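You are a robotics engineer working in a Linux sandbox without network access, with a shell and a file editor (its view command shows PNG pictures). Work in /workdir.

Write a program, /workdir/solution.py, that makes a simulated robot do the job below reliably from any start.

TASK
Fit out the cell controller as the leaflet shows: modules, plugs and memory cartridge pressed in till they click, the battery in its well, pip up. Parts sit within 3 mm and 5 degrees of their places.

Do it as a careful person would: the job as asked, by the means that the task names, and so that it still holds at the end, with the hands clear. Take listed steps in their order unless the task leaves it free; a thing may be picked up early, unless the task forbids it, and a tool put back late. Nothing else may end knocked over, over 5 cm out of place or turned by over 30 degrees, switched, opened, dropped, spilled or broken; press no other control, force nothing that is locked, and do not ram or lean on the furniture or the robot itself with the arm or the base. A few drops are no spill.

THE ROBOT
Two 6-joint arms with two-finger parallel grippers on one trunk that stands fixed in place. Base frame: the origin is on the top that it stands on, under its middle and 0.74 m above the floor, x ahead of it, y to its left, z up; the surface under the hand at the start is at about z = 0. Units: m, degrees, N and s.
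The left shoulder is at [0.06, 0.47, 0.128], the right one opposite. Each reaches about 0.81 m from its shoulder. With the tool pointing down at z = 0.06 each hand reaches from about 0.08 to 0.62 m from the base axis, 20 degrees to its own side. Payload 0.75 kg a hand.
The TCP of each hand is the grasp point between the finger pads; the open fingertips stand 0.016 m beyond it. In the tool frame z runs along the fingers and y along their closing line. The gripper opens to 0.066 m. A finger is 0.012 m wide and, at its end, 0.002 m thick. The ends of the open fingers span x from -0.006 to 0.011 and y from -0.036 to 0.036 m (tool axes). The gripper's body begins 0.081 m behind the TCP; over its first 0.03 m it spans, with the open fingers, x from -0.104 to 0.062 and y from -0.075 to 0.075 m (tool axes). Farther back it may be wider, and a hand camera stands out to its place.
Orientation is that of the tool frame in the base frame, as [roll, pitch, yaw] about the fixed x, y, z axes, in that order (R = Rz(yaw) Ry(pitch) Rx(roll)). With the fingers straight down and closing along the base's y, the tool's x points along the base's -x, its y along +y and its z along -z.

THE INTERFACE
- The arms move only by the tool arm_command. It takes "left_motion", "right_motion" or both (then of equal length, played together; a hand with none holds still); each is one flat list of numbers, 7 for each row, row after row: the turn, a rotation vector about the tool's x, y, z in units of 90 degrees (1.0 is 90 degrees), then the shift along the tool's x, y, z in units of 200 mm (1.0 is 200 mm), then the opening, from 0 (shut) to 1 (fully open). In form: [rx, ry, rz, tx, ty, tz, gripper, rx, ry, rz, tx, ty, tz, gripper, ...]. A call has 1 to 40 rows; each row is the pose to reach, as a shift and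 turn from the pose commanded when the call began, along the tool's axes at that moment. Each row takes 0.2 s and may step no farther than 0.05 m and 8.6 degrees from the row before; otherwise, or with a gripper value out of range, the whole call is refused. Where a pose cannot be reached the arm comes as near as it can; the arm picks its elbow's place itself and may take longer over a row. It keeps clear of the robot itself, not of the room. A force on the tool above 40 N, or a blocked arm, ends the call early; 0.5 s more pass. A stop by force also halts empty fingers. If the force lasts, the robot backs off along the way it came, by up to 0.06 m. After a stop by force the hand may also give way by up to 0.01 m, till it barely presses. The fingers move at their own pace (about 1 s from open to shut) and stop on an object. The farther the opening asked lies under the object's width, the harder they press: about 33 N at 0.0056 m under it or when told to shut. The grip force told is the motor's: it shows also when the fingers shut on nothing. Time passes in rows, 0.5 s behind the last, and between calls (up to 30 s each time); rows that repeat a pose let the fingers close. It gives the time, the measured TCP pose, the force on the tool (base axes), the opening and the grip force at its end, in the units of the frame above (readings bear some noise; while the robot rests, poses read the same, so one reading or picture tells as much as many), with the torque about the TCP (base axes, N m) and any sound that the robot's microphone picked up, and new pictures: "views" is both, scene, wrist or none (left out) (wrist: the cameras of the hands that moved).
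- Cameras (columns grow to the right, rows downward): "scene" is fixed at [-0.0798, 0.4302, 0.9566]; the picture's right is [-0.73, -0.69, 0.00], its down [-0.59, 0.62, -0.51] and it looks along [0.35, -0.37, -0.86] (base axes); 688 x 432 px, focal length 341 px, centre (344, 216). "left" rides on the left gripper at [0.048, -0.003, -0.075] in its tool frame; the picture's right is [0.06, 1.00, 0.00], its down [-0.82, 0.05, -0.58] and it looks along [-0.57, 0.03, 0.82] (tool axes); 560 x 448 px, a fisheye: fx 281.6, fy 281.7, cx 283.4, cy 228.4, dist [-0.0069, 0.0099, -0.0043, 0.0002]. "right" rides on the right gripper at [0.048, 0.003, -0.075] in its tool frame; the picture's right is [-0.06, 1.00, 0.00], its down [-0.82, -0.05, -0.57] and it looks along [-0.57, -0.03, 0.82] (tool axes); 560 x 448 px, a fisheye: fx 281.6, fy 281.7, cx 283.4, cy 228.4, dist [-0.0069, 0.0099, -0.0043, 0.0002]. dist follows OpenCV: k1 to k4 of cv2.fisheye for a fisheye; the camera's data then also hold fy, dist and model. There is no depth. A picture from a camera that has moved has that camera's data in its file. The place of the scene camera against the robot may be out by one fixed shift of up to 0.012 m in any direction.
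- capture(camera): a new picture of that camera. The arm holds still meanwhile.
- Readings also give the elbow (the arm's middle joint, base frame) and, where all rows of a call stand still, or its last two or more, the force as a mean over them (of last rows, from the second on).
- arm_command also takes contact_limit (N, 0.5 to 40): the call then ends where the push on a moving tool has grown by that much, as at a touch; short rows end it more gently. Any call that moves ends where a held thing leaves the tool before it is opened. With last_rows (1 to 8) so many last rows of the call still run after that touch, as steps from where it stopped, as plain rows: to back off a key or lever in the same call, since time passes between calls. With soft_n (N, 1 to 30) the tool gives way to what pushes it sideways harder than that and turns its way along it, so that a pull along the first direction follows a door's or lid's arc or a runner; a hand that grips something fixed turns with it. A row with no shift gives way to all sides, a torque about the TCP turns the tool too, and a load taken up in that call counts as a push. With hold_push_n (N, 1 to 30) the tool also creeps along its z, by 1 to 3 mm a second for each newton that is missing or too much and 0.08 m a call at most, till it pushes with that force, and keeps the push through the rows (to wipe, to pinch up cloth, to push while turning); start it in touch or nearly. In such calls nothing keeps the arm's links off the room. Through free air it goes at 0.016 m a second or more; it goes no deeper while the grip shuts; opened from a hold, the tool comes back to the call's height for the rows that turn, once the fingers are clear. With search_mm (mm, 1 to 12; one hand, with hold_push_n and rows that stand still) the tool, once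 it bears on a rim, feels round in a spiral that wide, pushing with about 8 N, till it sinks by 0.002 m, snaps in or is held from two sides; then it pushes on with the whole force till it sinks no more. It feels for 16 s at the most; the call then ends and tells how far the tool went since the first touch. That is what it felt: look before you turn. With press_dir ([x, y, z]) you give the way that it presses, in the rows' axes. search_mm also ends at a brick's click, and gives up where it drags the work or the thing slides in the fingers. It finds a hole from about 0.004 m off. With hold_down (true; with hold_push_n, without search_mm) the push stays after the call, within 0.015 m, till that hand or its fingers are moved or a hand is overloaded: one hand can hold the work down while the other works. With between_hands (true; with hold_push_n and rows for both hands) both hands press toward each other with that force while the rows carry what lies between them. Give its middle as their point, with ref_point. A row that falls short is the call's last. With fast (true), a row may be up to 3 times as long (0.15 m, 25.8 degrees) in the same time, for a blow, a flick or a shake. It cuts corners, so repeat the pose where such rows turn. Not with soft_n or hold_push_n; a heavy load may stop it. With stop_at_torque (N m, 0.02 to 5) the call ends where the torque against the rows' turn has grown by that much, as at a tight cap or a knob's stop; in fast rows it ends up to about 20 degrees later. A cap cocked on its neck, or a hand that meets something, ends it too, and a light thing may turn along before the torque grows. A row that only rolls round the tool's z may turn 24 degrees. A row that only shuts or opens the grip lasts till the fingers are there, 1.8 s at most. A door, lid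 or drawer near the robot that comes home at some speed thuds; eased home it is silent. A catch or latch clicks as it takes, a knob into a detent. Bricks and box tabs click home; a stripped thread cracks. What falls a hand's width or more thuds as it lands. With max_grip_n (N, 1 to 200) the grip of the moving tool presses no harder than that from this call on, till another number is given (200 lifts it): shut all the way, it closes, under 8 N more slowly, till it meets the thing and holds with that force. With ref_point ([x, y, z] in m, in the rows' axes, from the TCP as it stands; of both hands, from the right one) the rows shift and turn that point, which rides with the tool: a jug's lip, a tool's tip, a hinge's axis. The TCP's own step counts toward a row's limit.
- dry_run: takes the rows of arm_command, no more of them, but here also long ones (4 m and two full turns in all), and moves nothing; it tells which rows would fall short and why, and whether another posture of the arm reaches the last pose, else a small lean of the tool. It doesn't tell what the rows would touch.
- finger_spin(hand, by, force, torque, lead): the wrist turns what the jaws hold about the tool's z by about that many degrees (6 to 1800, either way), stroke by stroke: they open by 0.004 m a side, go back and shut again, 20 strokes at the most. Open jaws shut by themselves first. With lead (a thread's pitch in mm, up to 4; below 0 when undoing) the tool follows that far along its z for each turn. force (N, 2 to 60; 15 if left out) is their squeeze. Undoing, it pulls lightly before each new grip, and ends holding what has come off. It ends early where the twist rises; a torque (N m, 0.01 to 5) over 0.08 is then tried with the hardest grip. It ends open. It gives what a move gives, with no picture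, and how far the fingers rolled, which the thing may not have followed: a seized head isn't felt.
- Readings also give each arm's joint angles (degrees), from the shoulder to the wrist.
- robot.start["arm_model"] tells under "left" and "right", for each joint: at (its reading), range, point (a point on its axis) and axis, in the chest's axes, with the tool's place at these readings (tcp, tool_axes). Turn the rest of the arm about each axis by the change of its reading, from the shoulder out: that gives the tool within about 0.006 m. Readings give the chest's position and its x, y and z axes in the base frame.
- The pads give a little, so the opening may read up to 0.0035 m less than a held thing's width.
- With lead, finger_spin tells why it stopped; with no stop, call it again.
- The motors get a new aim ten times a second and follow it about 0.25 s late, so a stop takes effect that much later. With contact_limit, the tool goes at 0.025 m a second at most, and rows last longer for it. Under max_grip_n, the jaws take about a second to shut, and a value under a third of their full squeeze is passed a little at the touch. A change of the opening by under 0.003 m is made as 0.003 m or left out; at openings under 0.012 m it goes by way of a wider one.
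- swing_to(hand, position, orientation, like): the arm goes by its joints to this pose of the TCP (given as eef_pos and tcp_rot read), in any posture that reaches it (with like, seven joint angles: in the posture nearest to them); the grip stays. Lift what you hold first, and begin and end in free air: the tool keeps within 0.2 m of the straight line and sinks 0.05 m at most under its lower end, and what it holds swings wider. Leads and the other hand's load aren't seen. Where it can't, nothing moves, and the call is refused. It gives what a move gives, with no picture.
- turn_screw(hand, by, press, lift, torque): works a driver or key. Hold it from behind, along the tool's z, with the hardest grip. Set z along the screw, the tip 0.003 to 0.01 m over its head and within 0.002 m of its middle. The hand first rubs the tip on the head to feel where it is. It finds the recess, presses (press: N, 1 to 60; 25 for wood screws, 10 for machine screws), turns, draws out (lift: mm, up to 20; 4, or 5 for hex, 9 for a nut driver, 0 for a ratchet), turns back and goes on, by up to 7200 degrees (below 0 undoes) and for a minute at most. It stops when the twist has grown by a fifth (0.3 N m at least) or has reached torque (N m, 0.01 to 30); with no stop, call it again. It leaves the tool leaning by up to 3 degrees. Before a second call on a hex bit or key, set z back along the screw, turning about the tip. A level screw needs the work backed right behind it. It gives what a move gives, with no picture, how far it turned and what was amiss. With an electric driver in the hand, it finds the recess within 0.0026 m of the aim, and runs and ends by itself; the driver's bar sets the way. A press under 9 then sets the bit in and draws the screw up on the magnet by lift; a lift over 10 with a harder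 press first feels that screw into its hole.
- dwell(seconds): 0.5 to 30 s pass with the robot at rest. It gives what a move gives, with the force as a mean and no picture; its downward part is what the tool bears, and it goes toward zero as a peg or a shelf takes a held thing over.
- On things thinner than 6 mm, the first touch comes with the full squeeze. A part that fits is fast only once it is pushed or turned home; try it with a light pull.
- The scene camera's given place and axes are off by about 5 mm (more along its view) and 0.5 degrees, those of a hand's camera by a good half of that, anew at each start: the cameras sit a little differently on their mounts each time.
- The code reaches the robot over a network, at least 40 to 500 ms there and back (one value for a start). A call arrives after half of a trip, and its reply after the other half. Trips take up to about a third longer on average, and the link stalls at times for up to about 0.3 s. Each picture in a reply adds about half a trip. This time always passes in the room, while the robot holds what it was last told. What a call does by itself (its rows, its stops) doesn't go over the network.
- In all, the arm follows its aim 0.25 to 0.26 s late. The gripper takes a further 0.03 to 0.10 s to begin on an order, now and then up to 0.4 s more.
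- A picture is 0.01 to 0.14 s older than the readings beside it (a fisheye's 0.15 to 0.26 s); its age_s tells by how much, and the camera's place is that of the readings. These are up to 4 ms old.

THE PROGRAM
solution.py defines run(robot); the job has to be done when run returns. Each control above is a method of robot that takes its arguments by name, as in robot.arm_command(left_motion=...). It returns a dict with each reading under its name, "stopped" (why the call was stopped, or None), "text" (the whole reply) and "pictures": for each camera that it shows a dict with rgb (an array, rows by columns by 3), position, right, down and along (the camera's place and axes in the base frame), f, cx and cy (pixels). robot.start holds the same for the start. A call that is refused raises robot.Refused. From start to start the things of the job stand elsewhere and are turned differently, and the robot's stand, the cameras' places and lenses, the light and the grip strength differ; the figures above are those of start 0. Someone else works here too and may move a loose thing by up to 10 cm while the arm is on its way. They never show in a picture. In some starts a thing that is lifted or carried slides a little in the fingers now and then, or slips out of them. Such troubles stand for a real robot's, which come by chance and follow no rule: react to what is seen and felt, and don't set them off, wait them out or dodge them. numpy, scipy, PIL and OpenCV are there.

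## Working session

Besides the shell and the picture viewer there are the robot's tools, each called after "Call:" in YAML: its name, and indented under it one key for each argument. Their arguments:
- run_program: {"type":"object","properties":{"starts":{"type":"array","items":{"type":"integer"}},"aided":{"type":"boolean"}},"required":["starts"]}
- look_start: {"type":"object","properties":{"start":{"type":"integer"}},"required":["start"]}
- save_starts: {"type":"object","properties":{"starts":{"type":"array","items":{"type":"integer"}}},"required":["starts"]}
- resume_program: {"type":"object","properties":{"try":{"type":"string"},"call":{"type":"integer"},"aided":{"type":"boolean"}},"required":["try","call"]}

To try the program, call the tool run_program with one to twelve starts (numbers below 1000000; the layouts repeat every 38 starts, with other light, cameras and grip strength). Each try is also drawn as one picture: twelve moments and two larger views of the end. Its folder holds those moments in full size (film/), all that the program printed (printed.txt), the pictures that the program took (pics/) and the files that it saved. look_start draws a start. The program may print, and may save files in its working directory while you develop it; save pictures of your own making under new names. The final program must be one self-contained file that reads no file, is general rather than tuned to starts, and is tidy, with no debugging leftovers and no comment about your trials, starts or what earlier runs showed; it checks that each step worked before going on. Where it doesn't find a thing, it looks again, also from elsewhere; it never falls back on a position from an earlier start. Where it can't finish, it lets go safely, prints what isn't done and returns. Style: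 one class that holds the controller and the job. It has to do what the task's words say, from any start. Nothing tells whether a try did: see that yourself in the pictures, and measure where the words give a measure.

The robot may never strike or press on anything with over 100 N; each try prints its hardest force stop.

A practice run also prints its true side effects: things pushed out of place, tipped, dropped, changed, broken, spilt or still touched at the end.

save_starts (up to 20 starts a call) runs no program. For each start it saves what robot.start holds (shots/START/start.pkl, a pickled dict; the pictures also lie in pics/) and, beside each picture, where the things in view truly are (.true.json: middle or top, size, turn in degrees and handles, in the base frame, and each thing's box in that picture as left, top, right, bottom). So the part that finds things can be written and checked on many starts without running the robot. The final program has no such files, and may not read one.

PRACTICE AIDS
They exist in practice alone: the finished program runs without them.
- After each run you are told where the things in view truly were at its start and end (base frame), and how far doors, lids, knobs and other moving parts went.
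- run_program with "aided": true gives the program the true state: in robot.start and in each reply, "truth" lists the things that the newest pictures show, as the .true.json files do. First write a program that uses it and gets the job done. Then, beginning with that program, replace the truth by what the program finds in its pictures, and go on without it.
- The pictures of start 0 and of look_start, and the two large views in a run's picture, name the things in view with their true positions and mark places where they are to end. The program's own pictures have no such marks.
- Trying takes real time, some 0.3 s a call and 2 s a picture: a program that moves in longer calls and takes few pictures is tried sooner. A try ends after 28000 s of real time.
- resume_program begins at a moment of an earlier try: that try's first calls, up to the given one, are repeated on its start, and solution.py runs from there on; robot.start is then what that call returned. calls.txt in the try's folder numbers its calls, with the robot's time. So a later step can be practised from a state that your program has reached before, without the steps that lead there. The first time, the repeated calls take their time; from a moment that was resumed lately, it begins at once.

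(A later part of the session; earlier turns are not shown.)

```bash
cd /workdir && cat src/c_eye.py src/d_parts.py
```

```text
    # ---------------------------------------------------------------- pictures

    def picture(self, hand):
        """The hand's newest picture, with the arm's state."""
        shots = self.reply.get("pictures") or {}
        view = dict(shots.pop(hand) if hand in shots else self.robot.capture(camera=hand)["pictures"][hand])
        view.update(hand=hand, reading=self.reading[hand] + self.lash[hand], width=self.reply[hand + "_grip_width"])
        view["smooth"] = cv2.GaussianBlur(view["rgb"].astype(np.float32), (0, 0), 0.7)
        view["open"] = self.unhidden(view)
        return view

    def unhidden(self, view):
        """The pixels that show the room and not the hand."""
        mask = np.zeros(view["rgb"].shape[:2], np.uint8)
        cv2.circle(mask, (int(view["cx"]), int(view["cy"])), int(1.06 * view["f"]), 1, -1)
        mask[:4] = mask[-20:] = mask[:, :4] = mask[:, -4:] = 0
        back = inv(self.lens(view["hand"]))
        rim = 3 + int(view["f"] / 0.09 * np.sqrt(self.covariance[7, 7] + self.covariance[25, 25]) * MM / 2)
        for finger in self.fingers(view["width"]):
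            for z in np.unique(finger[:, 2]):
                pixels = self.project(view, apply(back, finger[abs(finger[:, 2] - z) < 0.009]))
                hull = cv2.convexHull(np.int32(pixels))
                cv2.fillConvexPoly(mask, hull, 0)
                cv2.polylines(mask, [hull], True, 0, 2 * rim)
        return mask > 0

    def camera(self, view):
        hand = view["hand"]
        return self.tool(hand, view["reading"] + self.errors[hand][:6]) @ self.lens(hand)

    @staticmethod
    def project(view, points):
        """Pixels of points given in the camera's frame."""
        radius = np.hypot(points[..., 0], points[..., 1]) + 1e-12
        angle = np.arctan2(radius, points[..., 2])
        bent = angle * np.polyval(np.r_[view["dist"][::-1], 1], angle ** 2) / radius
        return points[..., :2] * bent[..., None] * (view["f"], view["fy"]) + (view["cx"], view["cy"])

    @staticmethod
    def look_up(image, pixels):
        """Values of an image at pixels; nought outside."""
        column, row = np.moveaxis(np.rint(pixels).astype(int), -1, 0)
        inside = (column >= 0) & (row >= 0) & (column < image.shape[1]) & (row < image.shape[0])
        values = image[row * inside, column * inside]
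        values[~inside] = 0
        return values

    def flatten(self, view, image, T, xs, ys):
        """The image as it would lie on the plane z = 0 of T, which is given from the camera."""
        x, y = np.meshgrid(xs, ys)
        pixels = self.project(view, apply(T, np.stack([x, y, 0 * x], -1))).astype(np.float32)
        return cv2.remap(image, pixels[..., 0], pixels[..., 1], cv2.INTER_LINEAR)

    @staticmethod
    def shaded(points, eye, boxes):
        """Which points the boxes hide from the eye."""
        ray = unit(eye - points) + 1e-9
        near = (boxes[None, :, 0] + 0.1 * MM - points[:, None]) / ray[:, None]
        far = (boxes[None, :, 1] - 0.1 * MM - points[:, None]) / ray[:, None]
        enter, leave = np.minimum(near, far).max(-1), np.maximum(near, far).min(-1)
        return ((leave > enter) & (leave > 0)).any(1)

    def edge_candidates(self, view, pixels, normals, steps, reach):
        """The strongest edges across each sample: their offsets in pixels and their quality."""
        offsets = np.arange(-reach - 1.5, reach + 1.51, 0.5)
        profile = 0
        for side in (-1.5, 0, 1.5):
            at = pixels[:, None] + offsets[:, None] * normals[:, None] + side * normals[:, None, ::-1] * (1, -1)
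            profile = profile + cv2.remap(view["smooth"], *np.float32(np.moveaxis(at, -1, 0)), cv2.INTER_CUBIC) / 3
        slope = np.log(np.maximum(profile, 0) + 12)
        slope = slope[:, 2:] - slope[:, :-2]
        slope = np.where(steps.any(1)[:, None], (slope * steps[:, None]).sum(-1), np.linalg.norm(slope, axis=-1))
        before, peak, after = slope[:, :-2], slope[:, 1:-1], slope[:, 2:]
        offsets = offsets[2:-2] + 0.25 * (before - after) / np.minimum(before - 2 * peak + after, -1e-9)
        strength = np.where((peak >= before) & (peak > after) & (peak > 0), peak, 0)
        best = np.argsort(-strength, 1)[:, :4]
        strength = np.take_along_axis(strength, best, 1)
        quality = strength ** 2 / (strength ** 2 + 0.03 ** 2) * (0.5 + 0.5 * strength / (strength[:, :1] + 1e-9))
        return np.take_along_axis(offsets, best, 1), quality

    def fit(self, view, start, edges, solids, covariance, guesses=60):
        """Fits a model's edges to the picture, from the pose start (given from the camera) with that covariance.

        solids: (pose from the model, boxes) of what may hide edges.
        Returns the pose, the picture's information on it, and the share of the edges that were met."""
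        prior, root, moved = np.linalg.inv(covariance), np.linalg.cholesky(covariance), np.zeros(6)
        for coarse in (True, False, False):
            T = start @ from_twist(moved)
            eye = inv(T)[:3, 3]
            shown = edges(eye) if callable(edges) else edges
            shown = shown[self.look_up(view["open"], self.project(view, apply(T, shown[:, :3])))]
            for place, boxes in solids:
                shown = shown[~self.shaded(apply(inv(place), shown[:, :3]), apply(inv(place), eye), boxes)]
            if len(shown) < 12:
                return start, np.zeros((6, 6)), 0.0
            points = shown[:, :3]
            pixels = self.project(view, apply(T, points))
            rates = np.stack([self.project(view, apply(T, points + 1e-5 * d)) - pixels for d in (X, Y, Z)], -1) / 1e-5
            normals = unit(np.einsum("nij,nj->ni", rates, shown[:, 3:6]))[:, ::-1] * (-1, 1)
            rates = np.einsum("ni,nij->nj", normals, rates)
            side = np.where((rates * shown[:, 6:9]).sum(1) < 0, -1, 1)[:, None]
            J = np.c_[rates, np.cross(points, rates)] * side
            reach = np.clip(np.ceil(2.5 * np.linalg.norm(J @ root, axis=1).mean()), 3, 14) if coarse else 3
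            offsets, quality = self.edge_candidates(view, pixels, normals * side, shown[:, 9:], reach)
            tries = self.random.normal(size=(guesses if coarse else 1, 6)) @ root.T
            tries[0] = 0
            products = (J[:, :, None] * J[:, None]).reshape(-1, 36)
            for width in (3, 3, 2, 2, 2, 1.4, 1.4, 1, 1) if coarse else (1, 1, 0.7, 0.7):
                miss = offsets - (tries @ J.T)[..., None]
                match = quality * np.exp(-0.5 * (miss / width) ** 2)
                weight = 0.25 / width ** 2 / (match.sum(-1) + 0.15)
                information = ((match.sum(-1) * weight) @ products).reshape(-1, 6, 6)
                pull = ((match * miss).sum(-1) * weight) @ J - (tries + moved) @ prior
                tries = tries + 1.3 * np.linalg.solve(information + prior, pull[..., None])[..., 0]
            best = np.argmax(match.max(-1).sum(1) - ((tries + moved) @ prior * (tries + moved)).sum(1))
            moved = moved + tries[best]
        return start @ from_twist(moved), information[best], match[best].max(-1).mean()

    # ---------------------------------------------------------------- the rack, and calibration on it

    def rack_model(self):
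        edges = [outline(-139.5, 139.5, -55.2, 50.2, 3, "metal", 8), outline(-115.8, 115.8, -41.5, 33.4, RACK_TOP, step=8)]
        boxes = [box(-115.8, 115.8, -41.5, -26.7, 0, 20.2), box(-115.8, 115.8, 26.7, 33.4, 0, 20.2),
                 box(-115.8, 115.8, -41.5, -28.5, 0, RACK_TOP), box(-115.8, 115.8, 28.5, 33.4, 0, RACK_TOP)]
        wall = -115.8
        for x, width, label in zip(SLOTS.values(), SLOT_WIDTHS, LABELS):
            left, right = x - width / 2 - 0.7, x + width / 2 + 0.7
            edges += [outline(left + 1.7, right - 1.7, -38.5, -30.5, RACK_TOP, label),
                      outline(left, right, -26.7, 26.7, 20.2, step=8), outline(left, right, -26.7, 26.7, RACK_FLOOR, step=8),
                      outline(x - 6.9, x + 6.9, 7.4, 15.1, 19.3)]
            boxes += [box(wall, left, -27, 27, 0, 20.2), box(wall + 1.2, left - 1.2, -27, 27, 0, RACK_TOP)]
            wall = right
        boxes += [box(wall, 115.8, -27, 27, 0, 20.2), box(wall + 1.2, 115.8, -27, 27, 0, RACK_TOP)]
        return np.vstack(edges), np.array(boxes)

    def label_rows(self, view, guess, reach, count):
        """Places near the guess where blue, red, green and yellow lie in a row, as poses of the rack from the camera."""
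        middle = pose(np.array([49, -34.5, RACK_TOP]) * MM)
        plane = guess @ middle
        xs, ys = np.arange(-reach - 0.07, reach + 0.07, 0.002), np.arange(-reach - 0.02, reach + 0.02, 0.002)
        flat = self.flatten(view, view["smooth"], plane, xs, ys) + 4
        r, g, b = np.moveaxis(flat / flat.sum(-1, keepdims=True), -1, 0)
        maps = [cv2.blur(np.clip(m, 0, 0.15), (9, 3)) for m in (b - g, r - g, g - np.maximum(r, b), np.minimum(r, g) - b)]
        shapes = [(yaw, size) for yaw in range(-20, 21, 2) for size in (0.9, 0.95, 1, 1.05, 1.1)]
        scores = np.ones((len(shapes),) + r.shape, np.float32)
        for score, (yaw, size) in zip(scores, shapes):
            for i, m in enumerate(maps):
                shift = turn(Z, yaw)[:2, 0] * size * 15.5 * (1.5 - i)
                score *= cv2.warpAffine(m, np.c_[np.eye(2), shift], m.shape[::-1]) + 0.003
        best = scores.max(0)
        for _ in range(count):
            _, top, _, (column, row) = cv2.minMaxLoc(best)
            if top < 0.04 ** 4:
                return
            yaw, size = shapes[scores[:, row, column].argmax()]
            cv2.circle(best, (column, row), 15, 0, -1)
            place = apply(plane, np.array([xs[column], ys[row], 0])) / size
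            yield pose(place, plane[:3, :3] @ turn(Z, yaw)) @ inv(middle)

    def search_rack(self, view, guess, reach, count=1):
        """Finds the rack by its labels, then by all its edges."""
        edges, boxes = self.rack_model()
        labels = edges[(abs(edges[:, 1] + 0.0345) < 0.0045) & (edges[:, 2] > 0.021) & edges[:, 9:].any(1)]
        middle = pose(np.array([49, -34.5, RACK_TOP]) * MM)
        found = []
        for T in self.label_rows(view, guess, reach, count):
            loose = spread([4, 4, 8, 3, 3, 3], middle)
            for part in (labels[labels[:, 0] > -0.012], labels, edges, edges):
                T, information, score = self.fit(view, T, part, [(pose(), boxes)], loose)
                loose = np.linalg.inv(information / 6 + np.linalg.inv(spread([4, 4, 8, 3, 3, 3], middle)))
            found.append((T, information, score))
        return max(found, key=lambda f: f[2], default=(None, None, 0))

    def camera_rates(self, hand, q):
        """The camera's pose, and its twist for a change of each calibrated figure and of the rack's place."""
        points, axes, T = chain(q)
        local = T @ self.lens(hand)
        back, camera = adjoint(inv(local)), self.seat(hand) @ local
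        J = np.zeros((6, 39))
        first = 18 * HANDS.index(hand)
        J[:, first:first + 18] = np.hstack([back @ np.c_[np.cross(points, axes), axes].T * TWIST_UNIT[3],
                                            np.diag(TWIST_UNIT), back * TWIST_UNIT])
        J[:, 36:] = -(adjoint(inv(camera) @ self.rack) * TWIST_UNIT)[:, [0, 1, 5]]
        return camera, J

    def calibrate(self, view, T, information):
        """Adds a sighting of the rack and fits both arms' errors and the rack's place to all sightings."""
        A = adjoint(T)
        noise = A @ np.linalg.inv(information + np.eye(6)) @ A.T + spread([0.5, 0.5, 0.5, 0.15, 0.15, 0.15])
        self.sightings.append((view["hand"], view["reading"], T, np.linalg.inv(noise)))
        prior = 1 / np.r_[ARM_SPREAD, ARM_SPREAD, 1e3, 1e3, 1e3] ** 2
        for step in range(3):
            H, pull = np.diag(prior), -prior * np.r_[self.errors["left"], self.errors["right"], 0, 0, 0]
            for hand, reading, seen, weight in self.sightings:
                camera, J = self.camera_rates(hand, reading + self.errors[hand][:6])
                miss = to_twist(inv(camera) @ self.rack @ inv(seen))
                weight = weight / (1 + miss @ weight @ miss / 12) if step else weight
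                H, pull = H + J.T @ weight @ J, pull + J.T @ weight @ miss
            change = np.linalg.solve(H, pull)
            self.errors = {"left": self.errors["left"] + change[:18], "right": self.errors["right"] + change[18:36]}
            self.rack = self.rack @ pose(np.r_[change[36:38] * MM, 0], turn(Z, change[38]))
        self.covariance = np.linalg.inv(H)

    # ---------------------------------------------------------------- finding the parts

    def colours(self, view):
        """For each colour, how likely each pixel has it."""
        if "colours" not in view:
            pixels = view["smooth"][::3, ::3][view["open"][::3, ::3]]
            r, g, b = np.log(pixels + 6).T
            table = (abs(r - g + 0.33) < 0.16) & (abs(b - g - 0.03) < 0.11) & (g > 4.5)
            if table.sum() > 1700:
                self.table_colour[view["hand"]] = np.median(pixels[table], 0)
            r, g, b = np.moveaxis(np.log((view["smooth"] + 80) / (self.table_colour[view["hand"]] + 80)), -1, 0)
            view["tint"] = np.stack([r - g, b - g, g], -1)
            weights = np.float32(list(COLOURS.values()))
            scores = np.tensordot(weights[:, :3], view["tint"], (1, 2)) + weights[:, 3, None, None]
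            odds = np.exp(scores - scores.max(0))
            view["colours"] = dict(zip(COLOURS, odds * view["open"] / odds.sum(0)))
        return view["colours"]

    @staticmethod
    def layers(name):
        """A part as a stack of convex layers, each with its colour (None: any)."""
        (x, y, z), (_, colour, cap) = HALF[name], PARTS[name]
        colour, split = colour if colour in COLOURS else "grey", z - cap * MM
        if "battery" in name:
            ring = np.array([turn(Z, a)[:, 0] for a in range(0, 360, 30)])
            stack = [(None, 0.8 * x * ring, -z, -z), (colour, x * ring, -z, z), (None, 0.8 * x * ring, z, z)]
        else:
            ring = CORNERS[::2] * (x, y, 0)
            stack = [("grey", ring, -z, split), (colour, ring, split, z)][int(split < -z + MM):]
        return [(tone, np.vstack([ring + low * Z, ring + high * Z])) for tone, ring, low, high in stack]

    @staticmethod
    def resting(name, place, rest, yaw):
        return pose((*place[:2], abs(RESTS[rest][2]) @ HALF[name]), turn(Z, yaw) @ RESTS[rest])

    def on_level(self, view, pixel, height):
        """The point at that height which the pixel shows."""
        bent = (pixel - (view["cx"], view["cy"])) / (view["f"], view["fy"])
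        angle = np.linalg.norm(bent) + 1e-9
        camera = self.camera(view)
        ray = camera[:3, :3] @ np.r_[np.sin(angle) * bent / angle, np.cos(angle)]
        return camera[:3, 3] + ray * (height - camera[2, 3]) / min(ray[2], -0.05)

    def match(self, view, name, poses, reach):
        """Slides the part's coloured shape in each pose over the picture; gives the scores and the shifted poses."""
        camera, maps, layers = self.camera(view), self.colours(view), self.layers(name)
        back = inv(camera)
        size = np.linalg.norm(HALF[name])
        scale = min(1.0, 15 * np.linalg.norm(poses[0][:3, 3] - camera[:3, 3]) / (size * view["f"]))
        half, slack = 21, int(np.ceil(reach / size * 15)) + 1
        centre = self.project(view, apply(back, poses[0][:3, 3]))
        crop = np.c_[scale * np.eye(2), half + slack - scale * centre]
        tones = {tone for tone, _ in layers if tone}
        patch = {key: cv2.warpAffine(np.float32(image), crop, (2 * (half + slack) + 1,) * 2)
                 for key, image in [(tone, maps[tone]) for tone in tones | {"table"}] + [("open", view["open"])]}
        patch["other"] = 0.5 * patch["table"] + 0.5 * (patch["open"] - sum(patch[tone] for tone in tones))
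        results = []
        for T in poses:
            middle = self.project(view, apply(back, T[:3, 3]))
            drawn = np.zeros((2 * half + 1,) * 2, np.uint8)
            height = apply(inv(T), camera[:3, 3])[2]
            for index in np.argsort([-abs(height - corners[:, 2].mean()) for _, corners in layers]):
                pixels = (self.project(view, apply(back @ T, layers[index][1])) - middle) * scale + half
                cv2.fillConvexPoly(drawn, cv2.convexHull(np.int32((pixels + 0.07 * (half - pixels) / 2) * 16)), int(index) + 1, shift=4)
            areas = [(tone, np.isin(drawn, [i + 1 for i, layer in enumerate(layers) if layer[0] == tone])) for tone in tones]
            areas.append(("other", (cv2.dilate(drawn, np.ones((7, 7))) > 0) & (drawn == 0)))
            score = 1
            for tone, area in areas:
                kernel = np.float32(area / (area.sum() + 1e-6))
                met, shown = (cv2.matchTemplate(patch[key], kernel, cv2.TM_CCORR) for key in (tone, "open"))
                score = score * (met + 0.02) / (0.75 * shown + 0.27)
            _, top, _, spot = cv2.minMaxLoc(score)
            place = self.on_level(view, centre + (np.array(spot) - slack) / scale, T[2, 3])
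            results.append((top, pose(place, T[:3, :3])))
        return results

    @staticmethod
    def part_edges(name, eye):
        """The edges of a part that an eye at that place (in the part's frame) sees."""
        (x, y, z), (_, colour, cap) = HALF[name] / MM, PARTS[name]
        if "battery" in name:
            ring = [x * turn(Z, heading(eye) + a)[:, 0] for a in range(0, 360, 20)]
        else:
            ring = [np.array(corner) for corner in ((x, y, 0), (-x, y, 0), (-x, -y, 0), (x, -y, 0))]
        sides = [(a, b, unit(np.cross(b - a, Z))) for a, b in zip(ring, ring[1:] + ring[:1])]
        facing = [normal @ (eye / MM - a) > 0 for a, _, normal in sides]
        step, edges = 4 if z > 20 else 2, []
        for (a, b, normal), front, before in zip(sides, facing, facing[-1:] + facing):
            if front != before or (front and len(ring) == 4):
                edges.append(edge(a - z * Z, a + z * Z, normal, step=step))
            for end in (-z, z):
                if front or (eye[2] / MM - end) * end > 0:
                    edges.append(edge(a + end * Z, b + end * Z, normal, step=step))
            if front and cap < 2 * z:
                edges.append(edge(a + (z - cap) * Z, b + (z - cap) * Z, Z, colour, step))
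        return np.vstack(edges)

    def fit_lying(self, view, name, T, sigma):
        """Refines the pose of a part that rests on the table; gives the pose and the share of its edges that were met."""
        camera = self.camera(view)
        level = pose(axes=T[:3, :3].T)
        others = [(inv(T) @ place, np.array([(-HALF[other], HALF[other])])) for other, place in self.where.items()
                  if other != name and np.linalg.norm(place[:3, 3] - T[:3, 3]) < 0.12]
        spin = 0.01 if "battery" in name and abs(T[2, 2]) > 0.5 else 2.5 * sigma
        seen, _, score = self.fit(view, inv(camera) @ T, lambda eye: self.part_edges(name, eye), others,
                                  spread([sigma, sigma, 0.7, 0.3, 0.3, spin], level), 30)
        axes = self.levelled((camera @ seen)[:3, :3])
        return pose(self.on_level(view, self.project(view, seen[:3, 3]), T[2, 3]), axes), score

    def tints(self, view, T, points):
        """The tint at points of a part, and whether most of them show."""
        self.colours(view)
        pixels = self.project(view, apply(inv(self.camera(view)) @ T, points * MM))
        tint = cv2.remap(view["tint"], *np.float32(np.moveaxis(pixels, -1, 0)), cv2.INTER_LINEAR)
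        return tint, self.look_up(view["open"], pixels).mean() > 0.8

    def marks(self, view, name, T):
        """How well the part's marks bear out that its top is where T has it: over 1 is sure, under -1 surely not."""
        half, colour, cap = HALF[name] / MM, *PARTS[name][1:]
        eye = apply(inv(T), self.camera(view)[:3, 3]) / MM
        facing = (abs(eye) - half) / np.linalg.norm(eye)
        if "plug" in name:
            x, y = np.meshgrid(np.arange(-2, 2.1), np.arange(-12, 12.1, 0.5))
            tint, shown = self.tints(view, T, np.stack([x, y, 0 * x + np.sign(eye[2]) * half[2]], -1))
            screws = (tint - cv2.GaussianBlur(tint, (1, 0), sigmaX=0, sigmaY=4)).mean(1).std(0).sum()
            return np.sign(eye[2]) * np.log(screws / 0.03) * 2 * np.clip(4 * facing[2], 0, 1) * shown
        if "battery" in name:
            return 1.0
        axis = int(facing[1] > facing[0] and "module" in name)
        across, offset = np.meshgrid(np.linspace(-0.7, 0.7, 12) * half[1 - axis], [-4, -3, -2, 2, 3, 4])
        points = np.sign(eye[axis]) * half[axis] * np.eye(3)[axis] + across[..., None] * np.eye(3)[1 - axis]
        tint, shown = self.tints(view, T, points + (offset + (half[2] - cap if "module" in name else -6))[..., None] * Z)
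        step = tint[3:].mean(0) - tint[:3].mean(0)
        step = np.c_[step[:, 0] + step[:, 2], step[:, 2], step[:, 1] + step[:, 2]]
        step = step @ unit(np.array(STEPS[colour], float))
        return (np.median(step) if "module" in name else step.mean()) / 0.04 * shown * (facing[axis] > 0.15)
```

```bash
cd /workdir && cat src/f_work.py
```

```text
    # ---------------------------------------------------------------- looking closely

    def aimed(self, hand, target, distance, lean, bearing, spin, ray=(-0.2, 0, 1)):
        """A tool pose whose camera sees the target from that distance, lean and bearing."""
        axes = turn(Z, bearing) @ turn(Y, lean) @ turn(Z, spin) @ DOWN
        return pose(target - distance * axes @ unit(np.array(ray)) - axes @ self.lens(hand)[:3, 3], axes)

    def look_from(self, hand, poses, value=lambda q: 0, gap=0.015):
        """Goes to the best of the poses that is clear, and gives the picture from there."""
        self.make_room(hand)
        if hand in self.adrift:
            self.resume_control(hand)
        obstacles, now = self.obstacles(hand), self.joints(hand)
        postures = [q for q in (self.joints_for(hand, T) for T in poses) if self.within_reach(hand, q)]
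        for q in sorted(postures, key=lambda q: abs(q - now).max() / 100 - value(q)):
            if self.clearance(hand, q, obstacles) > gap:
                path = self.route(hand, now, q, obstacles)
                if path is not None and self.accepted(hand, path):
                    self.opening[hand] = 1.0
                    self.require(self.follow(hand, path, views="wrist"))
                    return self.picture(hand)
        return None

    def parking(self, hand):
        return pose((0.25, SHOULDER[hand][1], 0.25), DOWN)

    def make_room(self, hand):
        """Parks the other arm."""
        other = HANDS[hand == "left"]
        if np.linalg.norm(self.tool(other)[:3, 3] - self.parking(other)[:3, 3]) > 0.05:
            self.travel(other, self.parking(other))

    def recognise(self, view, name, place, reach, rests):
        """The part's best pose near that place in the picture, with its score and the verdict of its marks."""
        yaws = [0] if "battery" in name else range(0, 180 if PARTS[name][1] not in COLOURS or "plug" in name else 360, 15)
        found = [max(self.match(view, name, [self.resting(name, place, rest, yaw) for yaw in yaws], reach), key=lambda f: f[0])
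                 for rest in rests]
        score, T = max(found, key=lambda f: f[0])
        if score < 0.45:
            return None
        turns = (0, 180) if "plug" in name else (0,) if PARTS[name][1] in COLOURS else (0, 90, 180, 270)
        fits = [self.fit_lying(view, name, pose(T[:3, 3], turn(Z, angle) @ T[:3, :3]), 2.5) for angle in turns]
        verdict, edges, T = max(((self.marks(view, name, T), edges, T) for T, edges in fits), key=lambda f: min(f[0], 3) + 8 * f[1])
        return T, score, edges, verdict

    # ---------------------------------------------------------------- grips

    def grip_at(self, name, T, across, tilt):
        """The tool pose that takes a part across that direction; with a positive tilt the camera side is up."""
        level = np.c_[np.cross(Z, across), across, -Z]
        axes = level @ turn(Y, tilt)
        extent = lambda direction: abs(direction @ T[:3, :3]) @ HALF[name]
        depth = 0.008
        for face in (-Z, np.sign(tilt) * level[:, 0])[:1 + (tilt in TURNING_TILTS)]:
            depth = min(depth, (extent(face) - 0.0032 - 0.0047 * abs(axes[:, 0] @ face)) / (axes[:, 2] @ face))
        if tilt == 0 and T[2, 2] > 0.9:
            depth = GRIP_DEPTH[name.split()[-1]] * MM - extent(Z)
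        return pose(T[:3, 3] + (depth - 0.016) * axes[:, 2] - 0.002 * axes[:, 0], axes)

    def gap(self, name, grip):
        """The width of the part between the fingers; grip: the part in the tool's frame."""
        return 2 * (HALF[name][0] if "battery" in name else abs(grip[1, :3]) @ HALF[name])

    def hover(self, name, T, tool):
        """The tool pose above a grip, with the fingertips clear of the part."""
        top = T[2, 3] + abs(T[2, :3]) @ HALF[name]
        return pose((top + 0.018 - apply(tool, 0.016 * Z)[2]) * Z) @ tool

    def ease(self, hand, tool, obstacles, width, load=None, rise=0.04):
        """How well the hand can come down to that pose: over nought if it can."""
        postures = [self.joints_for(hand, pose(up * Z) @ tool) for up in (0, rise)]
        if not all(self.within_reach(hand, q) for q in postures):
            return -1
        room = min(self.clearance(hand, q, obstacles, width, load) for q in postures)
        return -1 if room < 0 else 1 + min(room, 0.004) * 100 - max(0, 45 - postures[0][2]) / 60

    def seat_of(self, name):
        """Where a part belongs, in the rack's frame."""
        module, x, y, z, yaw = SEATS[name]
        return pose(np.array([SLOTS[module] + x, y, z]) * MM, turn(Z, yaw))

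    def options(self, name, T, hands=HANDS, tilts=None):
        """The grips that are open for a part at T: ease, hand, tool pose and tilt."""
        upright = T[2, 2] > 0.9
        if "battery" in name and upright:
            directions = [turn(Z, angle)[:, 0] for angle in range(0, 360, 30)]
        elif "battery" in name:
            directions = [sign * np.cross(Z, T[:3, 2]) for sign in (-1, 1)]
        else:
            directions = [sign * T[:3, axis] for axis in range(3) for sign in (-1, 1) if abs(T[2, axis]) < 0.5]
        for hand in hands:
            obstacles = self.obstacles(hand, (name,))
            for across in directions:
                for tilt in tilts or (0, 20, -20, -40) + TURNING_TILTS:
                    tool = self.grip_at(name, T, unit(across * (1, 1, 0)), tilt)
                    ease = self.ease(hand, tool, obstacles, min(self.gap(name, inv(tool) @ T) + 0.014, 0.066))
                    if ease > 0:
                        yield ease, hand, tool, tilt

    def fitting_grips(self, name, T):
        """The grips with which a part that stands at T can be taken and fitted: ease, hand and tool pose."""
        if T[2, 2] < 0.9:
            return
        for ease, hand, tool, _ in self.options(name, T, tilts=(0,)):
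            grip = inv(tool) @ T
            if abs(grip[1, 1]) > 0.9 or "battery" in name:
                end = self.rack @ self.seat_of(name) @ inv(grip)
                reach = self.ease(hand, pose(0.004 * Z) @ end, self.obstacles(hand, (name,)), self.gap(name, grip) + 0.006, rise=0.08)
                if reach > 0:
                    yield ease + reach, hand, tool

    def moves_left(self, name, T):
        """A rough count of the moves that a part at T needs before it can be fitted."""
        best = max((grip[0] for grip in self.fitting_grips(name, T)), default=0)
        if best:
            return 0.9 - 0.3 * best
        away = np.linalg.norm((self.rack @ self.seat_of(name) - T)[:2, 3])
        if T[2, 2] > 0.9:
            return 1 + away
        turning = [ease for ease, _, tool, tilt in self.options(name, T, tilts=TURNING_TILTS) if tool[:3, 2] @ T[:3, 2] < -0.3]
        return away + (2.2 - 0.3 * max(turning) if turning else 4)

    def places(self, name, hand, grip, axes, count):
        """Poses on the table where the hand can set down a part that it holds by that grip, turned about z from axes."""
        obstacles, width = self.obstacles(hand, (name,)), self.gap(name, grip) + 0.014
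        near = self.rack @ self.seat_of(name)
        radius = np.linalg.norm(HALF[name][:2]) + 0.012
        for _ in range(count):
            spot = near[:3, 3] + self.random.normal(size=3) * (0.13, 0.17, 0)
            T = pose((*spot[:2], abs(axes[2]) @ HALF[name]), turn(Z, self.random.uniform(0, 360)) @ axes)
            if self.on_table(T[:3, 3], 0.1) and self.distance(T[:3, 3], obstacles) > radius:
                ease = self.ease(hand, T @ inv(grip), obstacles, min(width, 0.066))
                if ease > 0:
                    yield ease, T

    def on_table(self, point, margin=0.0):
        x, y, _ = point - self.rack[:3, 3]
        return -0.1 + margin < point[0] and x < 0.55 - margin and abs(y) < 0.62 - margin

    @staticmethod
    def distance(point, obstacles):
        places, halves, radii = obstacles
        beyond = np.maximum(abs(places[:, :3, :3] @ point + places[:, :3, 3]) - halves, 0)
        return np.hypot(np.maximum(np.hypot(beyond[:, 0], beyond[:, 1]) - radii, 0), beyond[:, 2]).min()

    def takeable(self, hand, name, tool):
        """Whether the hand has a way to that grip which the robot accepts."""
        T = self.where[name]
        above = self.hover(name, T, tool)
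        path = self.route(hand, self.joints(hand), self.joints_for(hand, above), self.obstacles(hand, (name,)))
        return path is not None and self.accepted(hand, [*path, *self.line(hand, above, tool)])

    def plan_move(self, name):
        """The hand, grip and place that bring a part nearest to being fitted."""
        T, seat = self.where[name], self.rack @ self.seat_of(name)
        plans = []
        grips = sorted(self.options(name, T), key=lambda option: abs(option[3]) / 300 - option[0])
        for turning in (True, False):
            tried = 0
            for ease, hand, tool, tilt in grips:
                axes = turn(tool[:3, 1], -90 * np.sign(tilt) * turning) @ T[:3, :3]
                useful = tilt in TURNING_TILTS and axes[2, 2] > T[2, 2] + 0.5 if turning else tilt not in TURNING_TILTS
                if not useful or tried == 4 or not self.takeable(hand, name, tool):
                    continue
                tried += 1
                spots = self.places(name, hand, inv(tool) @ T, self.levelled(axes), 300)
                spots = [(0.5 * np.linalg.norm((goal - T)[:2, 3]) + np.linalg.norm((goal - seat)[:2, 3]) - 0.3 * (ease + landing), goal)
                         for landing, goal in spots]
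                plans += [(cost + self.moves_left(name, goal), hand, tool, goal) for cost, goal in sorted(spots, key=lambda s: s[0])[:8]]
            if plans and min(plan[0] for plan in plans) < 0.3:
                break
        if not plans:
            raise Trouble("no grip is free")
        return min(plans, key=lambda plan: plan[0])[1:]

    @staticmethod
    def levelled(axes):
        """The nearest axes of which one is upright."""
        up = axes[:, np.argmax(abs(axes[2]))]
        up = up * np.sign(up[2])
        return cv2.Rodrigues(np.cross(up, Z))[0] @ axes

    # ---------------------------------------------------------------- taking and setting down

    def set_fingers(self, hand, width, **options):
        self.opening[hand] = float(min(width / 0.066, 1))
        return self.send(hand, [self.command[hand]] * 2, **options)

    def pick(self, hand, name, tool):
        """Takes a part, after a last look at it from above the grip."""
        self.make_room(hand)
        grip = inv(tool) @ self.where[name]
        width = self.gap(name, grip)
        self.opening[hand] = 1.0
        self.travel(hand, self.hover(name, self.where[name], tool), views="wrist")
        for _ in range(3):
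            view = self.picture(hand)
            before = self.where[name]
            score, T = self.match(view, name, [before], 0.012)[0]
            T, edges = self.fit_lying(view, name, T, 2.5)
            say('hover', name, '%.2f %.2f' % (score, edges), to_twist(inv(before) @ T) / TWIST_UNIT, 'marks %.1f' % self.marks(view, name, T))
            if edges < 0.5:
                raise Trouble("it is not where it was")
            self.where[name] = T
            tool = T @ inv(grip)
            off = to_twist(inv(self.tool(hand)) @ self.hover(name, T, tool)) / TWIST_UNIT
            if np.linalg.norm(off) < 4:
                break
            self.require(self.slide(hand, self.hover(name, T, tool), views="wrist"))
        self.set_fingers(hand, width + 0.014)
        above = self.hover(name, T, tool)
        self.require(self.follow(hand, self.line(hand, self.tool(hand), pose(-0.008 * Z) @ above, 3) + self.line(hand, pose(-0.008 * Z) @ above, tool)[1:], 0.35))
        say('down', to_twist(inv(tool) @ self.tool(hand)) / TWIST_UNIT)
        self.set_fingers(hand, 0)
        say('shut', self.reply[hand + "_grip_width"], self.reply[hand + "_gripper_force"], self.reply[hand + "_force"])
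        if abs(self.reply[hand + "_grip_width"] - width + 0.0015) > 0.004:
            self.set_fingers(hand, width + 0.014)
            self.slide(hand, above)
            raise Trouble("the grip has missed")
        grip = inv(self.tool(hand)) @ self.where.pop(name)
        grip[1, 3] = 0
        self.held[hand] = name, grip
        self.slide(hand, pose(0.03 * Z) @ tool, views="wrist")
        self.measure_grip(hand)

    def measure_grip(self, hand):
        """Checks that the part is still held, and sees how it sits in the fingers; gives the picture."""
        name, grip = self.held[hand]
        view = self.picture(hand)
        if self.reply[hand + "_grip_width"] < self.gap(name, grip) - 0.006:
            self.held[hand] = None
            raise Trouble("it has slipped out")
        lens = self.lens(hand)
        fits = [self.fit(view, inv(lens) @ grip, lambda eye: self.part_edges(name, eye), [], spread(sigmas, inv(grip) @ pose(0.012 * Z)))
                for sigmas in ([0.8, 0.5, 0.8, 0.4, 0.5, 0.4], [3, 0.7, 3, 1, 3, 1])]
        seen, _, score = fits[int(fits[1][2] > fits[0][2] + 0.08)]
        say('grip', name, '%.2f %.2f' % (fits[0][2], fits[1][2]), to_twist(lens @ seen @ inv(grip)) / TWIST_UNIT, (lens @ seen)[:3, 3] / MM)
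        self.held[hand] = name, lens @ seen
        return view

    def set_down(self, hand, goal):
        name, grip = self.held[hand]
        self.travel(hand, pose(0.02 * Z) @ goal @ inv(grip), views="wrist")
        self.measure_grip(hand)
        grip = self.held[hand][1]
        tool = goal @ inv(grip)
        self.slide(hand, tool, 0.25)
        say('set', to_twist(inv(tool) @ self.tool(hand)) / TWIST_UNIT, self.reply[hand + "_force"], self.reply["stopped"])
        self.set_fingers(hand, self.gap(name, grip) + 0.014)
        self.held[hand], self.where[name] = None, goal
        self.slide(hand, self.hover(name, goal, tool))

    # ---------------------------------------------------------------- fitting

    def socket_edges(self, name):
        """The rims of the sockets in a module's top."""
        edges = []
        for other, (slot, x, y, _, yaw) in SEATS.items():
            if "module" not in other and name.startswith(slot):
                dx, dy, _ = abs(turn(Z, yaw)) @ HALF[other] / MM + 1.4
                if "battery" in other:
                    ring = [np.array([x, y, 29]) + dx * turn(Z, a)[:, 0] for a in range(0, 361, 20)]
                    edges += [edge(a, b, np.cross(Z, b - a)) for a, b in zip(ring, ring[1:])]
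                else:
                    edges.append(outline(x - dx, x + dx, y - dy, y + dy, 29, step=3))
        return edges

    def fit_assembly(self, view, start, sigmas, names, rack=True):
        """Fits the rack, or only the named parts in it, to the picture; gives what fit gives."""
        rack_edges, boxes = self.rack_model()
        solids = [(pose(), boxes)] + [(self.seat_of(name), np.array([(-HALF[name], HALF[name])])) for name in self.fitted]
        if self.held[view["hand"]]:
            name, grip = self.held[view["hand"]]
            solids.append((inv(start) @ inv(self.lens(view["hand"])) @ grip, np.array([(-HALF[name] - MM, HALF[name] + MM)])))

        def edges(eye):
            found = [rack_edges] if rack else []
            for name in names:
                T = self.seat_of(name)
                own = np.vstack([self.part_edges(name, apply(inv(T), eye))] + (self.socket_edges(name) if "module" in name else []))
                found.append(np.c_[apply(T, own[:, :3]), own[:, 3:6] @ T[:3, :3].T, own[:, 6:9] @ T[:3, :3].T, own[:, 9:]])
            return np.vstack(found)
        return self.fit(view, start, edges, solids, spread(sigmas, pose(apply(inv(start), 0.1 * Z))))

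    def sight_seat(self, view, name):
        """Where the part's seat is, as this picture shows it."""
        camera = self.camera(view)
        seen, _, score = self.fit_assembly(view, inv(camera) @ self.rack, [1.5, 1.5, 1.2, 0.4, 0.4, 0.4], self.fitted)
        note = 'rack %.2f %s' % (score, to_twist(inv(self.rack @ self.seat_of(name)) @ camera @ seen @ self.seat_of(name)) / TWIST_UNIT)
        if "module" not in name:
            first = seen
            seen, _, score = self.fit_assembly(view, seen, [0.6, 0.6, 0.2, 0.1, 0.1, 0.5], [SEATS[name][0] + " module"], False)
            note += ' module %.2f %s' % (score, to_twist(inv(first @ self.seat_of(name)) @ seen @ self.seat_of(name)) / TWIST_UNIT)
        say(note)
        return camera @ seen @ self.seat_of(name)

    def insert(self, hand):
        name, grip = self.held[hand]
        seat = self.rack @ self.seat_of(name)
        if "battery" in name:
            grip = self.held[hand][1]
        bottom = seat[2, 3] - HALF[name][2]
        entry = (RACK_TOP if "module" in name else 70.2) * MM - bottom
        rises = [entry + 0.005] if "module" not in name else [0.066, entry + 0.005]
        self.travel(hand, pose((rises[0] + 0.012 * ("module" not in name)) * Z) @ seat @ inv(grip), views="wrist")
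        for rise in rises[-1:] * 4:
            view = self.measure_grip(hand)
            seat = self.sight_seat(view, name)
            end = seat @ inv(self.held[hand][1])
            off = to_twist(inv(seat) @ self.tool(hand) @ self.held[hand][1] @ pose(-HALF[name] * Z)) / TWIST_UNIT
            say('off', off, 'true', self.truth()[name]['centre'])
            if np.hypot(*off[:2]) < 0.6 and off[2] < (rise - HALF[name][2]) / MM + 2:
                break
            above = pose((rise + 0.008) * Z) @ end
            self.require(self.follow(hand, self.line(hand, self.tool(hand), above, 4) + self.line(hand, above, pose(rise * Z) @ end, 4)[1:], 0.3, views="wrist"))
        self.slide(hand, pose(0.002 * Z) @ end, 0.15)
        q = self.joints_for(hand, end)
        clicked = False
        for force in range(0, 40, 4):
            say('push', force, to_twist(inv(seat) @ self.tool(hand) @ self.held[hand][1]) / TWIST_UNIT, self.reply[hand + "_force"], self.extra())
            if 'click' in self.reply['text'] or self.reply['stopped']:
                clicked = 'click' in self.reply['text']
                break
            self.send(hand, [self.order_for(hand, q, self.way[hand], -force * Z)] * 2)
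        if hand in self.adrift:
            self.resume_control(hand)
        self.send(hand, [self.order_for(hand, self.joints(hand), 0)] * 2)
        self.set_fingers(hand, self.gap(name, grip) + 0.008)
        self.held[hand], self.where[name] = None, self.rack @ self.seat_of(name)
        self.fitted.append(name)
        self.slide(hand, pose(0.04 * Z) @ self.tool(hand), views="wrist")
        self.picture(hand)
        t = self.truth()[name]
        say('END', name, clicked, t['centre'], t['yaw'], t['tilt'], self.where[name][:3, 3], heading(self.where[name][:3, 0]))
```

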